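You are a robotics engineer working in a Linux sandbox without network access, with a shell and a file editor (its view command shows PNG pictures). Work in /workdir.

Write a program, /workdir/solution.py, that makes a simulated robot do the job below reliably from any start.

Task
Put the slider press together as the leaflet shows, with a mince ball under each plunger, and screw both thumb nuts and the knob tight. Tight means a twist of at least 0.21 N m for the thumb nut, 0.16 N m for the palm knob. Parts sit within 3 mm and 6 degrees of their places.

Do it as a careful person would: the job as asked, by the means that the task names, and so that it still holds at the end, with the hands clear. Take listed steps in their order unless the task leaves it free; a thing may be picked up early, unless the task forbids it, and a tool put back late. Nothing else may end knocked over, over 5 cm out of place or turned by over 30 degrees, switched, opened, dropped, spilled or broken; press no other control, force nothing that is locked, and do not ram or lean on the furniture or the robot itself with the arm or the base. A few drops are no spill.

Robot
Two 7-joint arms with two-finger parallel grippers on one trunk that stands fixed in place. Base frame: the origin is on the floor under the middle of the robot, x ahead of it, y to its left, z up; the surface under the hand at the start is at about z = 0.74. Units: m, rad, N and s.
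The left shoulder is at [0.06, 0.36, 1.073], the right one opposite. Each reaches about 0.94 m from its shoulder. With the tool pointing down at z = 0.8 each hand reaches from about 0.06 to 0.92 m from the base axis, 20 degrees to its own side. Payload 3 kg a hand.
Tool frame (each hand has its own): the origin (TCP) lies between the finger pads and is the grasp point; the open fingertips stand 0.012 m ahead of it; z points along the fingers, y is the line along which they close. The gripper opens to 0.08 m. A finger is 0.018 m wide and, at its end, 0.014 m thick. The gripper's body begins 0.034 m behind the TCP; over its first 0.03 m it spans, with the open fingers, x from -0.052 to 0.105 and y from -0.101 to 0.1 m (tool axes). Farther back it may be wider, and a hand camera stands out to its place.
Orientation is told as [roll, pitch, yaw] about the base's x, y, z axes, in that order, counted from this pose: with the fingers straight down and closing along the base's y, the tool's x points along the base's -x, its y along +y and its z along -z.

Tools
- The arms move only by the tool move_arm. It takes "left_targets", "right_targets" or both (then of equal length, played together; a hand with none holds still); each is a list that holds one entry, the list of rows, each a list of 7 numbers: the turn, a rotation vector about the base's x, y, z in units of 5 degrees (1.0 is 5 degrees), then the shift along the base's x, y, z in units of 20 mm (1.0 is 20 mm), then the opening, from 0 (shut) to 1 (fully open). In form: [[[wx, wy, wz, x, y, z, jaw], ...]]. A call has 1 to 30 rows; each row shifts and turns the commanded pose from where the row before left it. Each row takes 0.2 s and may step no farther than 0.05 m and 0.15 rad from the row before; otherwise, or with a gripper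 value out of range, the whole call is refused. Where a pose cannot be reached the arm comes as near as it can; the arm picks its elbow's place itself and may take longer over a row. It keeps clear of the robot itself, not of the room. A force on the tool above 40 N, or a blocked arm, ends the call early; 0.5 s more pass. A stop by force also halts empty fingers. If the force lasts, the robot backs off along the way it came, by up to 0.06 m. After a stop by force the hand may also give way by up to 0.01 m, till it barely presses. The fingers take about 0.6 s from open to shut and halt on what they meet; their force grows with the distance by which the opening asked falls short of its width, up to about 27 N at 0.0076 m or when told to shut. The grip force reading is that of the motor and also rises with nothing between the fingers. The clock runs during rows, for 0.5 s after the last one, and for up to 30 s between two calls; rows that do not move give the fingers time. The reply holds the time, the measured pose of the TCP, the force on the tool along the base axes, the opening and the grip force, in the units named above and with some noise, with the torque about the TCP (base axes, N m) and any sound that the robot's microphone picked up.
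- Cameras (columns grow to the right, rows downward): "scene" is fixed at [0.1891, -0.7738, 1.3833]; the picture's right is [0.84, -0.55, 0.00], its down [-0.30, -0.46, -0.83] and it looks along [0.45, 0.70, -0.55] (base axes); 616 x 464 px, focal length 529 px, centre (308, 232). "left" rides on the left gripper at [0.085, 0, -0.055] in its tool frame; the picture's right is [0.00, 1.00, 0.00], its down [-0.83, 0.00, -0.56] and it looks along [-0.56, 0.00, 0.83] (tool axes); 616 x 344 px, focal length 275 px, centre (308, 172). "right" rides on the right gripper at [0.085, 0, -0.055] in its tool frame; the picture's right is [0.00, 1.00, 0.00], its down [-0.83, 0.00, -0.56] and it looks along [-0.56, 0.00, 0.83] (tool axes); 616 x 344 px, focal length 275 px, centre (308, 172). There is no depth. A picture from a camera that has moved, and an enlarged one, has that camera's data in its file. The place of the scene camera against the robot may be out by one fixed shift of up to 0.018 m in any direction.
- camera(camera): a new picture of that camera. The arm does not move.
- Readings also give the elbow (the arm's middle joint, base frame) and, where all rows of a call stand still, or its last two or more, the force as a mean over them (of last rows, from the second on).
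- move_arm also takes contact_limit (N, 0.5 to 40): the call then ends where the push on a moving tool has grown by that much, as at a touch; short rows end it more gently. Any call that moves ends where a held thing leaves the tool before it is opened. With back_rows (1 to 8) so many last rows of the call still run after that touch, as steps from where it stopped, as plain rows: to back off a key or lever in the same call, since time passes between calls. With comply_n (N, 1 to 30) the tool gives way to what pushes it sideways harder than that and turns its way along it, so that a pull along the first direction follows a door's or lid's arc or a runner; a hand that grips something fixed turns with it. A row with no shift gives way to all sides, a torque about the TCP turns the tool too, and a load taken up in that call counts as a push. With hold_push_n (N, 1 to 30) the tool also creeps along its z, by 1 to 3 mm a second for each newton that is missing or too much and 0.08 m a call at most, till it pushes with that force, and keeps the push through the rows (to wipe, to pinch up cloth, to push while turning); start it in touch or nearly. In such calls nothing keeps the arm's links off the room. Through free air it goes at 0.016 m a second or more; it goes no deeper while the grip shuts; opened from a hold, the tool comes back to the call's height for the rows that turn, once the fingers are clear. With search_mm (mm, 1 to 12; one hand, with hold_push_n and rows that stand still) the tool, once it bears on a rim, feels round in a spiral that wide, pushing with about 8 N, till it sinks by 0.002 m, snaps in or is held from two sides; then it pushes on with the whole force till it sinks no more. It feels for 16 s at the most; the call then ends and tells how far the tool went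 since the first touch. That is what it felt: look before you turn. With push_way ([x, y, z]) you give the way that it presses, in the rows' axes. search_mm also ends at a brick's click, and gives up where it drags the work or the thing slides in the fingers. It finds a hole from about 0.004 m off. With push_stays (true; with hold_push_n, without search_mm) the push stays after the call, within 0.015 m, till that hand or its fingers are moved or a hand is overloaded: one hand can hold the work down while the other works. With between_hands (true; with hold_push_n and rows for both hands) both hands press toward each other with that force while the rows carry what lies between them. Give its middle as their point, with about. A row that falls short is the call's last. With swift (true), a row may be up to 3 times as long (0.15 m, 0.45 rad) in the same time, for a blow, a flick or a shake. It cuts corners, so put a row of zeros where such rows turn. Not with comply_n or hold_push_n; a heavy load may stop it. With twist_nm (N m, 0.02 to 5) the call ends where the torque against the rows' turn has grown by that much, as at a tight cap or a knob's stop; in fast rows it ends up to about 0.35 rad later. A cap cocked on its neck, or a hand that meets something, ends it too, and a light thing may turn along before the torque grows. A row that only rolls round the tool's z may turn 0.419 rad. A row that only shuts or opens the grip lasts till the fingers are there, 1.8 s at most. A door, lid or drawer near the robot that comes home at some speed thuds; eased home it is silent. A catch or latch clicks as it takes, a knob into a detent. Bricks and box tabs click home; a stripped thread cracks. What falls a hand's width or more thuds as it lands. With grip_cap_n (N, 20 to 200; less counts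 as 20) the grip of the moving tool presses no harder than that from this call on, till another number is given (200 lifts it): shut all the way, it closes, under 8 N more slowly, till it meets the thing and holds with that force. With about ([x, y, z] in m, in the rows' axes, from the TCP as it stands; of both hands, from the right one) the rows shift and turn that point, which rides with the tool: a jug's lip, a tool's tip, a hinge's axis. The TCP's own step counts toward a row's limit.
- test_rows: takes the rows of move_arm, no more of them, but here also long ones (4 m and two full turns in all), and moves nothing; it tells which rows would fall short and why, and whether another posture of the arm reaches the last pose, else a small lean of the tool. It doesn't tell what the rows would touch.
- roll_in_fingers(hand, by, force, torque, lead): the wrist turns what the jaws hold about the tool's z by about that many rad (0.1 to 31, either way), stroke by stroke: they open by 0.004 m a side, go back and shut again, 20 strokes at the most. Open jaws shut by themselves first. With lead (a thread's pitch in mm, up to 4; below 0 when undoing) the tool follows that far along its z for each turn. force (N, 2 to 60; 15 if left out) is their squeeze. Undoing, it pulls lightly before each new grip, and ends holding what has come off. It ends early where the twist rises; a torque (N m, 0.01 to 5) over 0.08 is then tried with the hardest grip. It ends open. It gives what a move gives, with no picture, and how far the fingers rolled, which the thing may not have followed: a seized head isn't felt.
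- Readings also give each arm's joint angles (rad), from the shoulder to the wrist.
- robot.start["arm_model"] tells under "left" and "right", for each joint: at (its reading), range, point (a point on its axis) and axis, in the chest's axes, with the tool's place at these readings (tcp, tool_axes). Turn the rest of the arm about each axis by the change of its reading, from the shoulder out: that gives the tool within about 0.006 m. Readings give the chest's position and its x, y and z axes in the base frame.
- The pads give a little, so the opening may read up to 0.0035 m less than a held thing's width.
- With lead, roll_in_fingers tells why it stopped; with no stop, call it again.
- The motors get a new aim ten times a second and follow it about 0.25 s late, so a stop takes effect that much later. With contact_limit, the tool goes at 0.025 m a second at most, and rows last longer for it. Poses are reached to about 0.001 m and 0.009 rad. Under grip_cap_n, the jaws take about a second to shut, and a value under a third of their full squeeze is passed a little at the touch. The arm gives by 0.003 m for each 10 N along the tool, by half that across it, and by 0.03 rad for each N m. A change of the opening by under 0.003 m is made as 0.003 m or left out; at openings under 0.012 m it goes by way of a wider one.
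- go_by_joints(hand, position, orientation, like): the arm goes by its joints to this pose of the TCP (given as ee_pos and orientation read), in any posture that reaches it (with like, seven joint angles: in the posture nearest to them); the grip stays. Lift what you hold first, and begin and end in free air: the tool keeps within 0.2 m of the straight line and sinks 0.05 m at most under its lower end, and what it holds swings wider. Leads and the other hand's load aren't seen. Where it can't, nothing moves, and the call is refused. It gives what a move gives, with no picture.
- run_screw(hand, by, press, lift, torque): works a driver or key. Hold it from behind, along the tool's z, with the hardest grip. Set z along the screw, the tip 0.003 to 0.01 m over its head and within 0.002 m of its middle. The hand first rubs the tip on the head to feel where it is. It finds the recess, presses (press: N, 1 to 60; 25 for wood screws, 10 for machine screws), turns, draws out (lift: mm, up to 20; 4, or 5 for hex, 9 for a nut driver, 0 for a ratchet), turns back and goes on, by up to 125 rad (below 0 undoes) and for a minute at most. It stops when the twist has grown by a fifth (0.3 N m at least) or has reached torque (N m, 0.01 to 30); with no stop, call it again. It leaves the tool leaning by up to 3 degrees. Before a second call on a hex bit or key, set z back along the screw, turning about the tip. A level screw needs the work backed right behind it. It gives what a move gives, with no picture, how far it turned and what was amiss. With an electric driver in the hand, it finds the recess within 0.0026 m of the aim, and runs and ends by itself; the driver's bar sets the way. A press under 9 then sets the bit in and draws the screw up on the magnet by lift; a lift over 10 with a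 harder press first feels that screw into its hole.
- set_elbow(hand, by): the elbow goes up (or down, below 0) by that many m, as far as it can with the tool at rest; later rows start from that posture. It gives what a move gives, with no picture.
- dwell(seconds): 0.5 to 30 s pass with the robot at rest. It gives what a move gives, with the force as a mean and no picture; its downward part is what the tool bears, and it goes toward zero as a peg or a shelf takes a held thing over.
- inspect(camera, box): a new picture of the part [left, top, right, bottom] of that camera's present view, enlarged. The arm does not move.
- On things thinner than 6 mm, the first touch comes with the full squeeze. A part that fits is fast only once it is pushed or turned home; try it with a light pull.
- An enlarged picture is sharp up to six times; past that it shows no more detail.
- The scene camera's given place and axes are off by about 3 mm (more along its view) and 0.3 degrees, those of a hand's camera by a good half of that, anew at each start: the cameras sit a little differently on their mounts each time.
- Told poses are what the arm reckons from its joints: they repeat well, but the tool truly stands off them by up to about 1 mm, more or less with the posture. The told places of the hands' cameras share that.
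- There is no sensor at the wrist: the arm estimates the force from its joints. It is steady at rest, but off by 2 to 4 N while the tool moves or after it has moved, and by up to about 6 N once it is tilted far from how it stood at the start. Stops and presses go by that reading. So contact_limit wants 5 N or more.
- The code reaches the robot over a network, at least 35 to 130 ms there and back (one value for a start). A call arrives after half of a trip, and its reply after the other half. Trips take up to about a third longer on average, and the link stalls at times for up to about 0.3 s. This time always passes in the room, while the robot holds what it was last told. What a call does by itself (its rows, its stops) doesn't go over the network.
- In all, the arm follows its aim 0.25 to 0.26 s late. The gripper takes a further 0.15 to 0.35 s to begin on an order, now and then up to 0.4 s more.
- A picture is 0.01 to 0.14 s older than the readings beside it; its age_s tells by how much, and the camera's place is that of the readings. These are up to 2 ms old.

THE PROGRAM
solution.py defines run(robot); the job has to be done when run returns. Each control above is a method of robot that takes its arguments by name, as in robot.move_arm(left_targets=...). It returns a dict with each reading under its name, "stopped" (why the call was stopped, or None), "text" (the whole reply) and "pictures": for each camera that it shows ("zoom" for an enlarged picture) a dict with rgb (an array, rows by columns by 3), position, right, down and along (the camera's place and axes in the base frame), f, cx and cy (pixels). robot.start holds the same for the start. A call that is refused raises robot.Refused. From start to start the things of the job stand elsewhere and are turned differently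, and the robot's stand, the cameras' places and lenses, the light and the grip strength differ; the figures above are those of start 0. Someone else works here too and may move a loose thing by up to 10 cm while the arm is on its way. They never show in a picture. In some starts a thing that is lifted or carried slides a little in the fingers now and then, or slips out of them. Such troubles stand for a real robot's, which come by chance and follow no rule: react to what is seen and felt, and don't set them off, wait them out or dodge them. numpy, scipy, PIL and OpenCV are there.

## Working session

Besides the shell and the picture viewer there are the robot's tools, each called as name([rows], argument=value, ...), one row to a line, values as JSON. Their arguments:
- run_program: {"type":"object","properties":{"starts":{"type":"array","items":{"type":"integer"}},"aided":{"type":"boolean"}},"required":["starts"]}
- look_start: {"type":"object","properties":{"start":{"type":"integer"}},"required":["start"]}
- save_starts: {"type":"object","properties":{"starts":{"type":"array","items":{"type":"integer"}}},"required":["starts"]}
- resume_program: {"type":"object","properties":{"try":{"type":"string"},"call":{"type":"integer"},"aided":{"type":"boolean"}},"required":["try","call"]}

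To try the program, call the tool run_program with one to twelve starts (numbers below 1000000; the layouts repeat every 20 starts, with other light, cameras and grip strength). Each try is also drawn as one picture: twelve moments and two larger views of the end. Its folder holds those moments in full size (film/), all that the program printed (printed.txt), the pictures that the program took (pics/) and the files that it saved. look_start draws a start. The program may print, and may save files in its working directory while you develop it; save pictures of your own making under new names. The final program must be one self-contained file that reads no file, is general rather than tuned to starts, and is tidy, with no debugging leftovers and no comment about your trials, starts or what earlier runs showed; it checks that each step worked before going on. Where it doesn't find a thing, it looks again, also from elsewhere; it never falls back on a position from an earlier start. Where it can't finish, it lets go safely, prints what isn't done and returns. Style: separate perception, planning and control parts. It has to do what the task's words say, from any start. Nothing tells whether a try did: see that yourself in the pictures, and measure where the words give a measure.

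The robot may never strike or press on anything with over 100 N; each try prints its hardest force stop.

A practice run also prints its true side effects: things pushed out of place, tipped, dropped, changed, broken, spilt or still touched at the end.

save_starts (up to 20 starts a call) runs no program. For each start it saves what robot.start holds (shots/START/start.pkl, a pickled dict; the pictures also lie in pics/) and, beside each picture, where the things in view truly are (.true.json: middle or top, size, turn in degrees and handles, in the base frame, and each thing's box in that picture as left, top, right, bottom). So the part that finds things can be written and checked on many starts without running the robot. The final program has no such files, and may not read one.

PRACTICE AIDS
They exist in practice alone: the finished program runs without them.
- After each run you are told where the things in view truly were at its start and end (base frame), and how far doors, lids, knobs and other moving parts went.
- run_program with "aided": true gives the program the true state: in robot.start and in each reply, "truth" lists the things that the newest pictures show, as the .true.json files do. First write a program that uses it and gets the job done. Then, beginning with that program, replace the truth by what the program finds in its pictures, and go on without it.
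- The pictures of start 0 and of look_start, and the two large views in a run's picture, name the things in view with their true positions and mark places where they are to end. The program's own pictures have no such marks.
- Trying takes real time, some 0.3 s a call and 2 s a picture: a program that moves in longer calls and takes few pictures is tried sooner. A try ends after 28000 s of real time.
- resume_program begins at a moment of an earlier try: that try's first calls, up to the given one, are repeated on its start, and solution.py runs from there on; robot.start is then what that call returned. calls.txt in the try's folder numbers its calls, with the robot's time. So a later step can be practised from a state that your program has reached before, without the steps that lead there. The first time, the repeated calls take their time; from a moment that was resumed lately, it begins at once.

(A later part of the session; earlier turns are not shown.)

run_program(starts=[124,125,126,127,128,129,130,131,132,133])

```text
start 124: the program ran to its end; ended at 1561 s after 791 calls; force stops 0; side effects: none; picture: runs/046_start124/film.png
truly, at the start (base frame, m): press base middle [0.637, -0.138, 0.817], turned -85.0 degrees; lifter disc middle [0.742, 0.182, 0.746], turned 122.0 degrees; mould ring middle [0.773, -0.09, 0.773], turned -7.0 degrees; mince ball middle [0.78, -0.318, 0.76], turned -17.0 degrees; plunger middle [0.518, 0.34, 0.761], turned -165.0 degrees; lifter disc middle [0.755, 0.061, 0.746], turned -148.0 degrees; mould ring middle [0.404, 0.186, 0.773], turned -173.0 degrees; mince ball middle [0.784, -0.53, 0.76], turned -96.0 degrees; plunger middle [0.682, 0.274, 0.761], turned 163.0 degrees; lifter disc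 middle [0.556, 0.153, 0.746], turned -129.0 degrees; mould ring middle [0.764, 0.322, 0.773], turned 86.0 degrees; mince ball middle [0.62, -0.606, 0.76], turned -165.0 degrees; plunger middle [0.443, 0.001, 0.761], turned 105.0 degrees; press bar middle [0.525, -0.13, 0.753], turned -93.0 degrees; press spring middle [0.874, -0.406, 0.789], turned -139.0 degrees; guide bush middle [0.396, -0.265, 0.75], turned 177.0 degrees
truly, at the end (base frame, m): press base middle [0.636, -0.139, 0.817], turned -85.0 degrees; lifter disc middle [0.629, -0.059, 0.764], turned 112.0 degrees; mould ring middle [0.644, -0.219, 0.791], turned 35.0 degrees; mince ball middle [0.644, -0.219, 0.79], turned 49.0 degrees; plunger middle [0.635, -0.14, 0.831], turned 155.0 degrees; mould ring middle [0.636, -0.139, 0.791], turned 177.0 degrees; plunger middle [0.63, -0.059, 0.831], turned 116.0 degrees; mould ring middle [0.63, -0.059, 0.791], turned 39.0 degrees; plunger middle [0.644, -0.218, 0.831], turned 125.0 degrees; press bar middle [0.636, -0.139, 0.869], turned -85.0 degrees; press spring middle [0.647, -0.273, 0.807], turned -123.0 degrees; guide bush middle [0.648, -0.273, 0.868], turned 168.0 degrees; press spring middle [0.624, -0.004, 0.807], turned 61.0 degrees; guide bush middle [0.624, -0.004, 0.868], turned -108.0 degrees; thumb nut middle [0.648, -0.273, 0.887], turned 150.0 degrees; thumb nut middle [0.624, -0.004, 0.887], turned 165.0 degrees
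Looking again: the mould ring is not where it was.
The press is put together.

start 125: the program ran to its end; ended at 1557 s after 694 calls; force stops 0; side effects: none; picture: runs/046_start125/film.png
truly, at the start (base frame, m): press base middle [0.604, -0.053, 0.817], turned -90.0 degrees; lifter disc middle [0.37, 0.288, 0.746], turned 87.0 degrees; mould ring middle [0.56, 0.182, 0.773], turned -42.0 degrees; mince ball middle [0.505, -0.419, 0.765], turned 4.0 degrees; plunger middle [0.799, 0.282, 0.761], turned -13.0 degrees; lifter disc middle [0.427, 0.393, 0.746], turned 156.0 degrees; mould ring middle [0.715, 0.064, 0.773], turned 150.0 degrees; mince ball middle [0.754, -0.407, 0.76], turned -103.0 degrees; plunger middle [0.578, 0.335, 0.761], turned -28.0 degrees; lifter disc middle [0.463, 0.249, 0.746], turned 166.0 degrees; mould ring middle [0.769, 0.378, 0.773], turned -29.0 degrees; mince ball middle [0.582, -0.294, 0.76], turned 89.0 degrees; plunger middle [0.363, 0.202, 0.761], turned 10.0 degrees; press bar middle [0.466, -0.051, 0.753], turned -96.0 degrees; press spring middle [0.831, -0.372, 0.789], turned 162.0 degrees; guide bush middle [0.682, 0.205, 0.75], turned -30.0 degrees
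truly, at the end (base frame, m): press base middle [0.603, -0.052, 0.817], turned -90.0 degrees; mould ring middle [0.602, -0.052, 0.791], turned -56.0 degrees; plunger middle [0.602, -0.052, 0.831], turned -43.0 degrees; mould ring middle [0.603, -0.131, 0.791], turned 180.0 degrees; plunger middle [0.603, -0.132, 0.831], turned -79.0 degrees; mould ring middle [0.602, 0.029, 0.791], turned -88.0 degrees; plunger middle [0.602, 0.028, 0.831], turned -20.0 degrees; press bar middle [0.603, -0.051, 0.869], turned -90.0 degrees; press spring middle [0.603, 0.084, 0.807], turned -161.0 degrees; press spring middle [0.603, -0.188, 0.807], turned -131.0 degrees; guide bush middle [0.604, -0.187, 0.868], turned -121.0 degrees; thumb nut middle [0.604, -0.187, 0.887], turned -8.0 degrees; palm knob middle [0.603, -0.051, 0.892], turned 141.0 degrees; mince plate middle [0.49, -0.369, 0.747], turned 95.0 degrees
The press is put together.

start 126: the program ran to its end; ended at 1680 s after 789 calls; force stops 0; side effects: none; picture: runs/046_start126/film.png
truly, at the start (base frame, m): press base middle [0.572, 0.041, 0.817], turned -89.0 degrees; lifter disc middle [0.745, 0.125, 0.746], turned 139.0 degrees; mould ring middle [0.751, 0.275, 0.773], turned -40.0 degrees; mince ball middle [0.532, -0.335, 0.765], turned 154.0 degrees; plunger middle [0.556, 0.37, 0.761], turned -177.0 degrees; lifter disc middle [0.474, 0.277, 0.746], turned -157.0 degrees; mould ring middle [0.55, 0.481, 0.773], turned 19.0 degrees; mince ball middle [0.361, -0.115, 0.76], turned 93.0 degrees; lifter disc middle [0.445, 0.423, 0.746], turned 25.0 degrees; mould ring middle [0.533, 0.568, 0.773], turned -8.0 degrees; mince ball middle [0.689, -0.003, 0.76], turned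 125.0 degrees; plunger middle [0.646, 0.439, 0.761], turned 102.0 degrees; press bar middle [0.476, 0.029, 0.753], turned -92.0 degrees; press spring middle [0.689, -0.083, 0.789], turned -42.0 degrees; press spring middle [0.817, -0.211, 0.789], turned 88.0 degrees; thumb nut middle [0.371, 0.032, 0.748], turned -161.0 degrees
truly, at the end (base frame, m): press base middle [0.57, 0.043, 0.817], turned -89.0 degrees; mould ring middle [0.57, 0.042, 0.791], turned -61.0 degrees; plunger middle [0.572, -0.037, 0.831], turned -116.0 degrees; mould ring middle [0.572, -0.037, 0.791], turned -47.0 degrees; plunger middle [0.57, 0.041, 0.831], turned 43.0 degrees; mould ring middle [0.568, 0.122, 0.791], turned -118.0 degrees; plunger middle [0.569, 0.122, 0.831], turned 36.0 degrees; press bar middle [0.57, 0.043, 0.869], turned -89.0 degrees; press spring middle [0.568, 0.178, 0.807], turned -28.0 degrees; guide bush middle [0.573, -0.092, 0.868], turned -135.0 degrees; press spring middle [0.574, -0.092, 0.807], turned 100.0 degrees; thumb nut middle [0.567, 0.178, 0.887], turned -155.0 degrees; thumb nut middle [0.573, -0.092, 0.887], turned -32.0 degrees; palm knob middle [0.57, 0.043, 0.892], turned 35.0 degrees; mince plate middle [0.53, -0.272, 0.747], turned 89.0 degrees
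Looking again: the press bar is not where it was.
Looking again: the palm knob did not come up with the hand.
The press is put together.

start 127: the program ran to its end; ended at 1558 s after 813 calls; force stops 0; side effects: none; picture: runs/046_start127/film.png
truly, at the start (base frame, m): press base middle [0.583, -0.074, 0.817], turned -97.0 degrees; lifter disc middle [0.436, 0.179, 0.746], turned -136.0 degrees; mould ring middle [0.744, 0.139, 0.773], turned -165.0 degrees; mince ball middle [0.684, -0.462, 0.76], turned -44.0 degrees; plunger middle [0.369, -0.083, 0.761], turned -176.0 degrees; lifter disc middle [0.623, 0.193, 0.746], turned -3.0 degrees; mould ring middle [0.748, -0.062, 0.773], turned -77.0 degrees; mince ball middle [0.468, -0.382, 0.765], turned -132.0 degrees; plunger middle [0.385, 0.288, 0.761], turned 81.0 degrees; lifter disc middle [0.467, 0.368, 0.746], turned 152.0 degrees; mould ring middle [0.603, 0.283, 0.773], turned 20.0 degrees; mince ball middle [0.375, -0.322, 0.76], turned 174.0 degrees; plunger middle [0.577, 0.437, 0.761], turned -5.0 degrees; press bar middle [0.472, -0.057, 0.753], turned -90.0 degrees; press spring middle [0.584, -0.354, 0.763], turned -91.0 degrees; guide bush middle [0.372, 0.006, 0.75], turned 25.0 degrees
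truly, at the end (base frame, m): press base middle [0.582, -0.073, 0.817], turned -98.0 degrees; lifter disc middle [0.571, -0.152, 0.764], turned -173.0 degrees; mould ring middle [0.592, 0.007, 0.791], turned 143.0 degrees; plunger middle [0.571, -0.152, 0.831], turned -168.0 degrees; mould ring middle [0.571, -0.152, 0.791], turned -47.0 degrees; plunger middle [0.583, -0.073, 0.831], turned 61.0 degrees; mould ring middle [0.582, -0.073, 0.791], turned -10.0 degrees; plunger middle [0.593, 0.007, 0.831], turned -79.0 degrees; press bar middle [0.582, -0.073, 0.869], turned -98.0 degrees; press spring middle [0.599, 0.061, 0.807], turned 102.0 degrees; guide bush middle [0.563, -0.207, 0.868], turned -10.0 degrees; press spring middle [0.562, -0.208, 0.807], turned -97.0 degrees; guide bush middle [0.6, 0.061, 0.868], turned -44.0 degrees; thumb nut middle [0.6, 0.061, 0.887], turned 154.0 degrees; thumb nut middle [0.564, -0.207, 0.887], turned -69.0 degrees; palm knob middle [0.582, -0.073, 0.892], turned -7.0 degrees
The press is put together.

start 128: the program ran to its end; ended at 1539 s after 761 calls; force stops 0; side effects: none; picture: runs/046_start128/film.png
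truly, at the start (base frame, m): press base middle [0.582, -0.114, 0.817], turned -88.0 degrees; lifter disc middle [0.586, 0.277, 0.746], turned 119.0 degrees; mould ring middle [0.693, 0.091, 0.773], turned -102.0 degrees; mince ball middle [0.477, -0.411, 0.765], turned 176.0 degrees; plunger middle [0.378, 0.103, 0.761], turned 126.0 degrees; lifter disc middle [0.499, 0.397, 0.746], turned -165.0 degrees; mould ring middle [0.72, 0.184, 0.773], turned 121.0 degrees; mince ball middle [0.748, -0.245, 0.76], turned 58.0 degrees; plunger middle [0.604, 0.156, 0.761], turned 82.0 degrees; lifter disc middle [0.398, 0.238, 0.746], turned 27.0 degrees; mould ring middle [0.492, 0.116, 0.773], turned 76.0 degrees; plunger middle [0.766, 0.325, 0.761], turned -131.0 degrees; press bar middle [0.443, -0.124, 0.753], turned 83.0 degrees; press spring middle [0.73, -0.365, 0.789], turned 2.0 degrees; guide bush middle [0.378, 0.375, 0.75], turned 16.0 degrees; press spring middle [0.804, -0.424, 0.789], turned 37.0 degrees
truly, at the end (base frame, m): press base middle [0.582, -0.114, 0.817], turned -88.0 degrees; mould ring middle [0.582, -0.114, 0.791], turned -121.0 degrees; plunger middle [0.585, -0.194, 0.831], turned 135.0 degrees; mould ring middle [0.58, -0.033, 0.791], turned 78.0 degrees; mince ball middle [0.58, -0.033, 0.79], turned -23.0 degrees; plunger middle [0.579, -0.033, 0.831], turned 46.0 degrees; mould ring middle [0.585, -0.194, 0.791], turned 93.0 degrees; plunger middle [0.582, -0.114, 0.831], turned -175.0 degrees; press bar middle [0.582, -0.113, 0.869], turned 92.0 degrees; press spring middle [0.576, 0.022, 0.807], turned 39.0 degrees; press spring middle [0.587, -0.248, 0.807], turned 56.0 degrees; guide bush middle [0.588, -0.248, 0.868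], turned 69.0 degrees; thumb nut middle [0.587, -0.248, 0.887], turned -147.0 degrees; thumb nut middle [0.577, 0.021, 0.887], turned -171.0 degrees; palm knob middle [0.582, -0.113, 0.892], turned 138.0 degrees; mince plate middle [0.489, -0.432, 0.747], turned 92.0 degrees
Looking again: the mould ring is not where it was.
The press is put together.

start 129: the program ran to its end; ended at 1764 s after 913 calls; force stops 0; side effects: none; picture: runs/046_start129/film.png
truly, at the start (base frame, m): press base middle [0.521, -0.036, 0.817], turned -86.0 degrees; lifter disc middle [0.4, 0.175, 0.746], turned 85.0 degrees; mould ring middle [0.663, 0.043, 0.773], turned 7.0 degrees; mince ball middle [0.41, -0.425, 0.765], turned -142.0 degrees; plunger middle [0.459, 0.36, 0.761], turned -107.0 degrees; lifter disc middle [0.336, 0.411, 0.746], turned 6.0 degrees; mould ring middle [0.538, 0.305, 0.773], turned -2.0 degrees; mince ball middle [0.738, -0.431, 0.76], turned -94.0 degrees; plunger middle [0.682, 0.136, 0.761], turned -123.0 degrees; lifter disc middle [0.31, 0.18, 0.746], turned 120.0 degrees; mould ring middle [0.666, 0.314, 0.773], turned -139.0 degrees; mince ball middle [0.362, -0.284, 0.76], turned 39.0 degrees; plunger middle [0.31, 0.291, 0.761], turned -103.0 degrees; press bar middle [0.404, -0.047, 0.753], turned -87.0 degrees; press spring middle [0.711, -0.281, 0.789], turned 32.0 degrees; guide bush middle [0.311, -0.193, 0.75], turned -26.0 degrees
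truly, at the end (base frame, m): press base middle [0.521, -0.037, 0.817], turned -86.0 degrees; mould ring middle [0.526, -0.116, 0.791], turned 40.0 degrees; plunger middle [0.517, 0.043, 0.831], turned -163.0 degrees; mould ring middle [0.52, -0.036, 0.791], turned -36.0 degrees; plunger middle [0.521, -0.036, 0.831], turned -142.0 degrees; mould ring middle [0.516, 0.043, 0.791], turned 172.0 degrees; plunger middle [0.526, -0.116, 0.831], turned -39.0 degrees; press bar middle [0.521, -0.036, 0.869], turned -86.0 degrees; press spring middle [0.527, -0.172, 0.807], turned 47.0 degrees; guide bush middle [0.53, -0.171, 0.868], turned -7.0 degrees; guide bush middle [0.512, 0.098, 0.868], turned -132.0 degrees; thumb nut middle [0.512, 0.098, 0.887], turned -42.0 degrees; thumb nut middle [0.529, -0.171, 0.887], turned -4.0 degrees; palm knob middle [0.521, -0.036, 0.892], turned -126.0 degrees; mince plate middle [0.456, -0.379, 0.747], turned 103.0 degrees
Looking again: the lifter disc is not where it was.
Looking again: the right arm cannot follow its way.
Looking again: the right arm cannot follow its way.
The press is put together.

start 130: the program ran to its end; ended at 1786 s after 945 calls; force stops 0; side effects: none; picture: runs/046_start130/film.png
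truly, at the start (base frame, m): press base middle [0.49, -0.126, 0.817], turned -93.0 degrees; lifter disc middle [0.244, 0.13, 0.746], turned -89.0 degrees; mould ring middle [0.602, -0.062, 0.773], turned -14.0 degrees; mince ball middle [0.29, -0.106, 0.76], turned 10.0 degrees; plunger middle [0.509, 0.115, 0.761], turned -43.0 degrees; lifter disc middle [0.461, 0.437, 0.746], turned 55.0 degrees; mould ring middle [0.601, 0.166, 0.773], turned 70.0 degrees; mince ball middle [0.282, -0.387, 0.76], turned 178.0 degrees; plunger middle [0.381, 0.273, 0.761], turned -65.0 degrees; lifter disc middle [0.277, 0.273, 0.746], turned 138.0 degrees; mould ring middle [0.589, 0.322, 0.773], turned 173.0 degrees; mince ball middle [0.652, -0.365, 0.76], turned 154.0 degrees; plunger middle [0.461, 0.242, 0.761], turned 80.0 degrees; press bar middle [0.361, -0.115, 0.753], turned -90.0 degrees; press spring middle [0.583, -0.275, 0.789], turned -76.0 degrees; guide bush middle [0.319, 0.151, 0.75], turned 8.0 degrees
truly, at the end (base frame, m): press base middle [0.489, -0.125, 0.817], turned -93.0 degrees; mould ring middle [0.485, -0.204, 0.791], turned 14.0 degrees; mince ball middle [0.493, -0.044, 0.79], turned 16.0 degrees; plunger middle [0.486, -0.204, 0.831], turned -27.0 degrees; mould ring middle [0.493, -0.045, 0.791], turned 31.0 degrees; plunger middle [0.493, -0.045, 0.831], turned -113.0 degrees; mould ring middle [0.489, -0.125, 0.791], turned 133.0 degrees; plunger middle [0.489, -0.125, 0.831], turned 48.0 degrees; press bar middle [0.489, -0.124, 0.869], turned -93.0 degrees; press spring middle [0.482, -0.259, 0.807], turned -81.0 degrees; press spring middle [0.496, 0.011, 0.807], turned 37.0 degrees; guide bush middle [0.483, -0.259, 0.868],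 turned 118.0 degrees; thumb nut middle [0.496, 0.01, 0.887], turned 177.0 degrees; thumb nut middle [0.483, -0.259, 0.887], turned 46.0 degrees; palm knob middle [0.489, -0.124, 0.892], turned 93.0 degrees; mince plate middle [0.415, -0.4, 0.747], turned 90.0 degrees
Looking again: the fingers did not close on the mould ring.
Looking again: the right arm did not get where it was sent.
Looking again: the right arm did not get where it was sent.
The press is put together.

start 131: the program ran to its end; ended at 1566 s after 791 calls; force stops 1, the hardest at 40 N; side effects: none; picture: runs/046_start131/film.png
truly, at the start (base frame, m): press base middle [0.528, -0.099, 0.817], turned 90.0 degrees; lifter disc middle [0.39, 0.161, 0.746], turned -50.0 degrees; mould ring middle [0.667, 0.09, 0.773], turned 109.0 degrees; mince ball middle [0.477, -0.382, 0.765], turned -4.0 degrees; plunger middle [0.298, 0.16, 0.761], turned -16.0 degrees; lifter disc middle [0.396, 0.302, 0.746], turned -172.0 degrees; mould ring middle [0.482, 0.126, 0.773], turned 90.0 degrees; mince ball middle [0.318, -0.42, 0.76], turned 119.0 degrees; plunger middle [0.326, 0.383, 0.761], turned -34.0 degrees; lifter disc middle [0.681, 0.408, 0.746], turned -33.0 degrees; mould ring middle [0.491, 0.319, 0.773], turned 71.0 degrees; mince ball middle [0.679, -0.501, 0.76], turned -110.0 degrees; plunger middle [0.564, 0.226, 0.761], turned 157.0 degrees; press bar middle [0.433, -0.123, 0.753], turned -90.0 degrees; press spring middle [0.694, -0.348, 0.789], turned 142.0 degrees; guide bush middle [0.375, -0.006, 0.75], turned 1.0 degrees
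truly, at the end (base frame, m): press base middle [0.528, -0.1, 0.817], turned 90.0 degrees; mould ring middle [0.529, -0.179, 0.791], turned 132.0 degrees; plunger middle [0.528, -0.179, 0.831], turned -27.0 degrees; mould ring middle [0.528, -0.099, 0.791], turned 76.0 degrees; plunger middle [0.527, -0.019, 0.831], turned -96.0 degrees; mould ring middle [0.528, -0.02, 0.791], turned 19.0 degrees; plunger middle [0.528, -0.1, 0.831], turned 127.0 degrees; press bar middle [0.528, -0.099, 0.869], turned -89.0 degrees; press spring middle [0.529, -0.235, 0.807], turned 160.0 degrees; guide bush middle [0.529, -0.234, 0.868], turned 152.0 degrees; thumb nut middle [0.529, -0.235, 0.887], turned 80.0 degrees; palm knob middle [0.528, -0.099, 0.892], turned 68.0 degrees; mince plate middle [0.465, -0.404, 0.747], turned 90.0 degrees; peg holder middle [0.615, -0.38, 0.758], turned -90.0 degrees
Looking again: the palm knob did not come up with the hand.
The press is put together.

start 132: the program ran to its end; ended at 1506 s after 749 calls; force stops 0; side effects: none; picture: runs/046_start132/film.png
truly, at the start (base frame, m): press base middle [0.565, -0.057, 0.817], turned -90.0 degrees; lifter disc middle [0.375, 0.309, 0.746], turned -63.0 degrees; mould ring middle [0.712, -0.025, 0.773], turned 63.0 degrees; mince ball middle [0.684, -0.115, 0.76], turned -119.0 degrees; plunger middle [0.529, 0.455, 0.761], turned 86.0 degrees; lifter disc middle [0.634, 0.195, 0.746], turned 134.0 degrees; mould ring middle [0.608, 0.307, 0.773], turned -166.0 degrees; mince ball middle [0.479, -0.395, 0.766], turned -114.0 degrees; plunger middle [0.407, 0.173, 0.761], turned -154.0 degrees; lifter disc middle [0.458, 0.369, 0.746], turned -80.0 degrees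; mould ring middle [0.777, 0.454, 0.773], turned -44.0 degrees; mince ball middle [0.661, -0.47, 0.76], turned -125.0 degrees; plunger middle [0.475, 0.286, 0.761], turned -1.0 degrees; press bar middle [0.47, -0.05, 0.753], turned -90.0 degrees; press spring middle [0.746, -0.358, 0.789], turned 92.0 degrees; guide bush middle [0.378, -0.139, 0.75], turned 88.0 degrees
truly, at the end (base frame, m): press base middle [0.564, -0.055, 0.817], turned -89.0 degrees; mould ring middle [0.565, -0.136, 0.791], turned 94.0 degrees; plunger middle [0.565, -0.136, 0.831], turned 20.0 degrees; mould ring middle [0.564, -0.055, 0.791], turned 165.0 degrees; plunger middle [0.564, -0.054, 0.831], turned -160.0 degrees; mould ring middle [0.562, 0.025, 0.791], turned -110.0 degrees; plunger middle [0.562, 0.025, 0.831], turned -52.0 degrees; press bar middle [0.563, -0.056, 0.869], turned -89.0 degrees; press spring middle [0.562, 0.08, 0.807], turned 132.0 degrees; guide bush middle [0.567, -0.19, 0.868], turned 117.0 degrees; press spring middle [0.567, -0.19, 0.807], turned -82.0 degrees; guide bush middle [0.561, 0.079, 0.868], turned -44.0 degrees; thumb nut middle [0.561, 0.08, 0.887], turned 154.0 degrees; thumb nut middle [0.566, -0.19, 0.887], turned 127.0 degrees; palm knob middle [0.563, -0.056, 0.892], turned -78.0 degrees; mince plate middle [0.512, -0.334, 0.747], turned 89.0 degrees
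The press is put together.

start 133: the program ran to its end; ended at 1657 s after 784 calls; force stops 0; side effects: none; picture: runs/046_start133/film.png
truly, at the start (base frame, m): press base middle [0.643, -0.061, 0.817], turned -95.0 degrees; lifter disc middle [0.442, -0.001, 0.746], turned -66.0 degrees; mould ring middle [0.769, -0.13, 0.773], turned 63.0 degrees; mince ball middle [0.524, -0.321, 0.765], turned -101.0 degrees; plunger middle [0.721, 0.314, 0.761], turned -166.0 degrees; lifter disc middle [0.518, 0.17, 0.746], turned 137.0 degrees; mould ring middle [0.686, 0.167, 0.773], turned 67.0 degrees; mince ball middle [0.42, -0.407, 0.76], turned 125.0 degrees; plunger middle [0.497, 0.32, 0.761], turned 8.0 degrees; lifter disc middle [0.598, 0.459, 0.746], turned -113.0 degrees; mould ring middle [0.811, 0.42, 0.773], turned 117.0 degrees; mince ball middle [0.632, -0.386, 0.765], turned -5.0 degrees; plunger middle [0.398, 0.259, 0.761], turned 95.0 degrees; press bar middle [0.516, -0.038, 0.753], turned 91.0 degrees; press spring middle [0.374, -0.227, 0.789], turned 10.0 degrees; guide bush middle [0.443, 0.13, 0.75], turned -35.0 degrees
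truly, at the end (base frame, m): press base middle [0.643, -0.06, 0.817], turned -95.0 degrees; lifter disc middle [0.636, -0.141, 0.764], turned -62.0 degrees; mould ring middle [0.642, -0.061, 0.791], turned 78.0 degrees; plunger middle [0.636, -0.14, 0.831], turned -99.0 degrees; lifter disc middle [0.649, 0.02, 0.764], turned -123.0 degrees; mould ring middle [0.649, 0.02, 0.791], turned -12.0 degrees; plunger middle [0.642, -0.06, 0.831], turned -20.0 degrees; lifter disc middle [0.642, -0.061, 0.764], turned -152.0 degrees; mould ring middle [0.636, -0.141, 0.791], turned 46.0 degrees; plunger middle [0.649, 0.02, 0.831], turned 46.0 degrees; press bar middle [0.643, -0.061, 0.869], turned 85.0 degrees; press spring middle [0.654, 0.074, 0.807], turned 27.0 degrees; guide bush middle [0.654, 0.074, 0.868], turned -32.0 degrees; press spring middle [0.63, -0.197, 0.807], turned 39.0 degrees; guide bush middle [0.631, -0.195, 0.868], turned -99.0 degrees; thumb nut middle [0.631, -0.195, 0.887], turned 82.0 degrees
Looking again: the left arm did not get where it was sent.
The press is put together.
```

```bash
cd /workdir; cmp solution.py runs/046_start124/solution.py && echo same; python - <<'EOF'
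import cv2, glob, numpy as np
ims=[]
for s in range(124,134):
    f=sorted(glob.glob(f'runs/046_start{s}/film/*.png'))[-1]
    im=cv2.imread(f); print(s,f,im.shape)
    h,w=im.shape[:2]
    c=im[int(h*.15):int(h*.85), int(w*.3):int(w*.85)]
    c=cv2.resize(c,(400,400),interpolation=cv2.INTER_CUBIC); cv2.putText(c,str(s),(5,22),0,.8,(0,255,255),2); ims.append(c)
cv2.imwrite('v/ends.png',np.vstack([np.hstack(ims[:5]),np.hstack(ims[5:])]))
EOF
```

```text
same
124 runs/046_start124/film/11_1561s.png (400, 640, 3)
125 runs/046_start125/film/11_1557s.png (400, 640, 3)
126 runs/046_start126/film/11_1680s.png (400, 640, 3)
127 runs/046_start127/film/11_1558s.png (400, 640, 3)
128 runs/046_start128/film/11_1539s.png (400, 640, 3)
129 runs/046_start129/film/11_1764s.png (400, 640, 3)
130 runs/046_start130/film/11_1786s.png (400, 640, 3)
131 runs/046_start131/film/11_1566s.png (400, 640, 3)
132 runs/046_start132/film/11_1506s.png (400, 640, 3)
133 runs/046_start133/film/11_1657s.png (400, 640, 3)
```

View /workdir/v/ends.png

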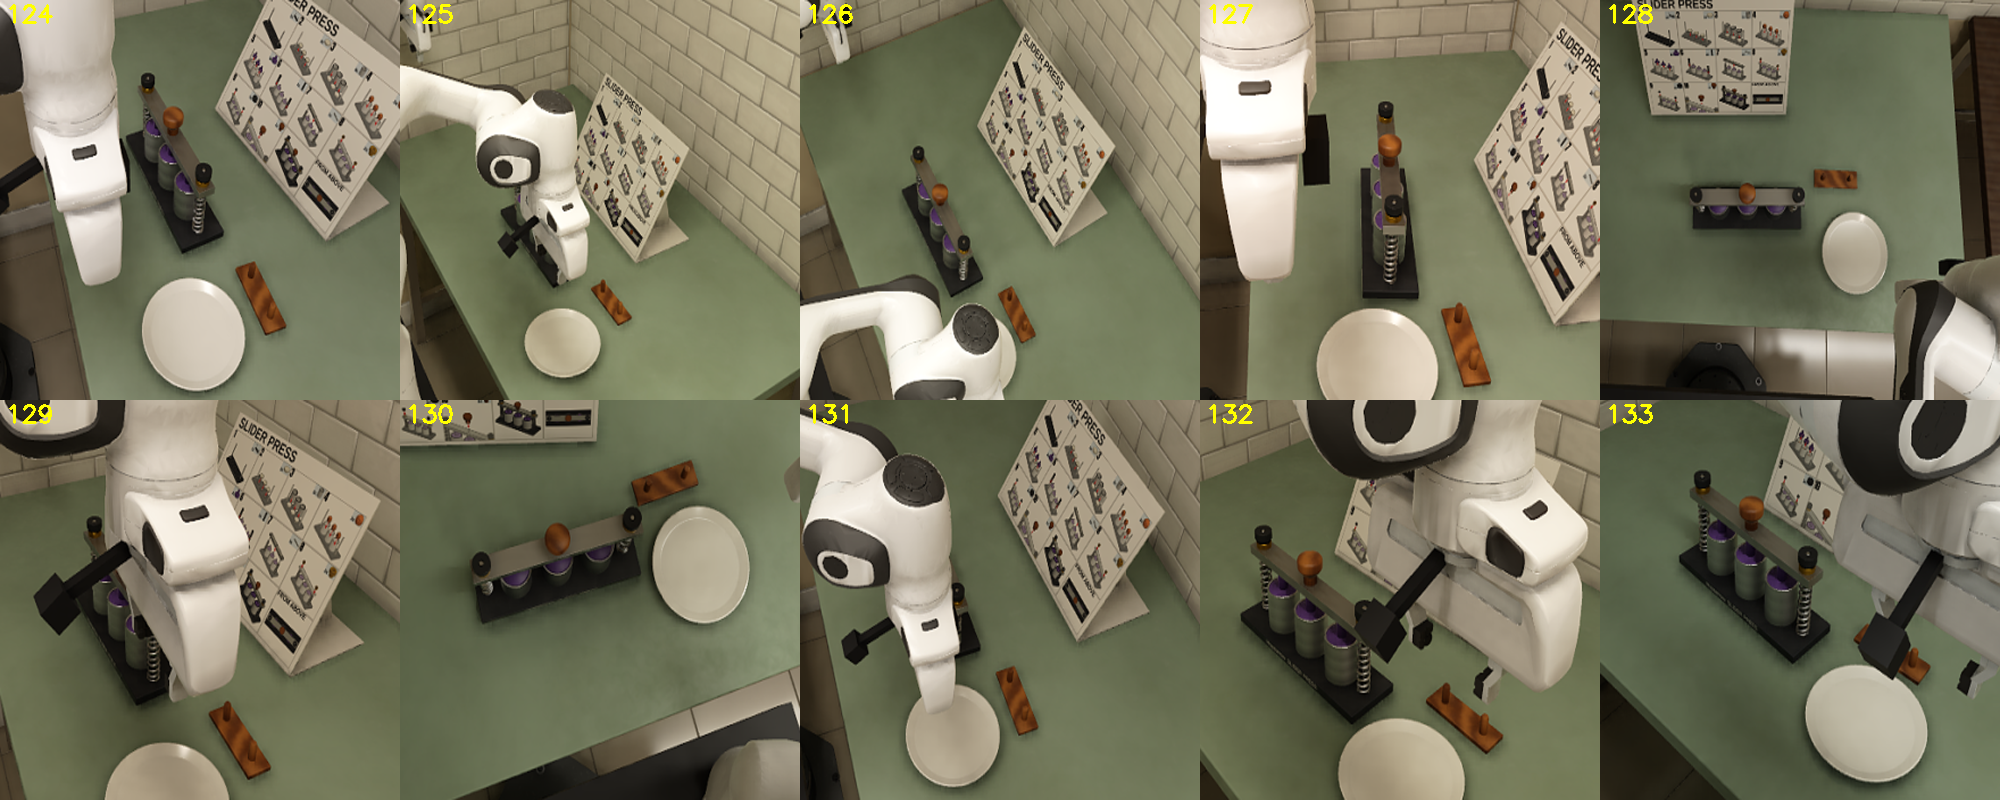

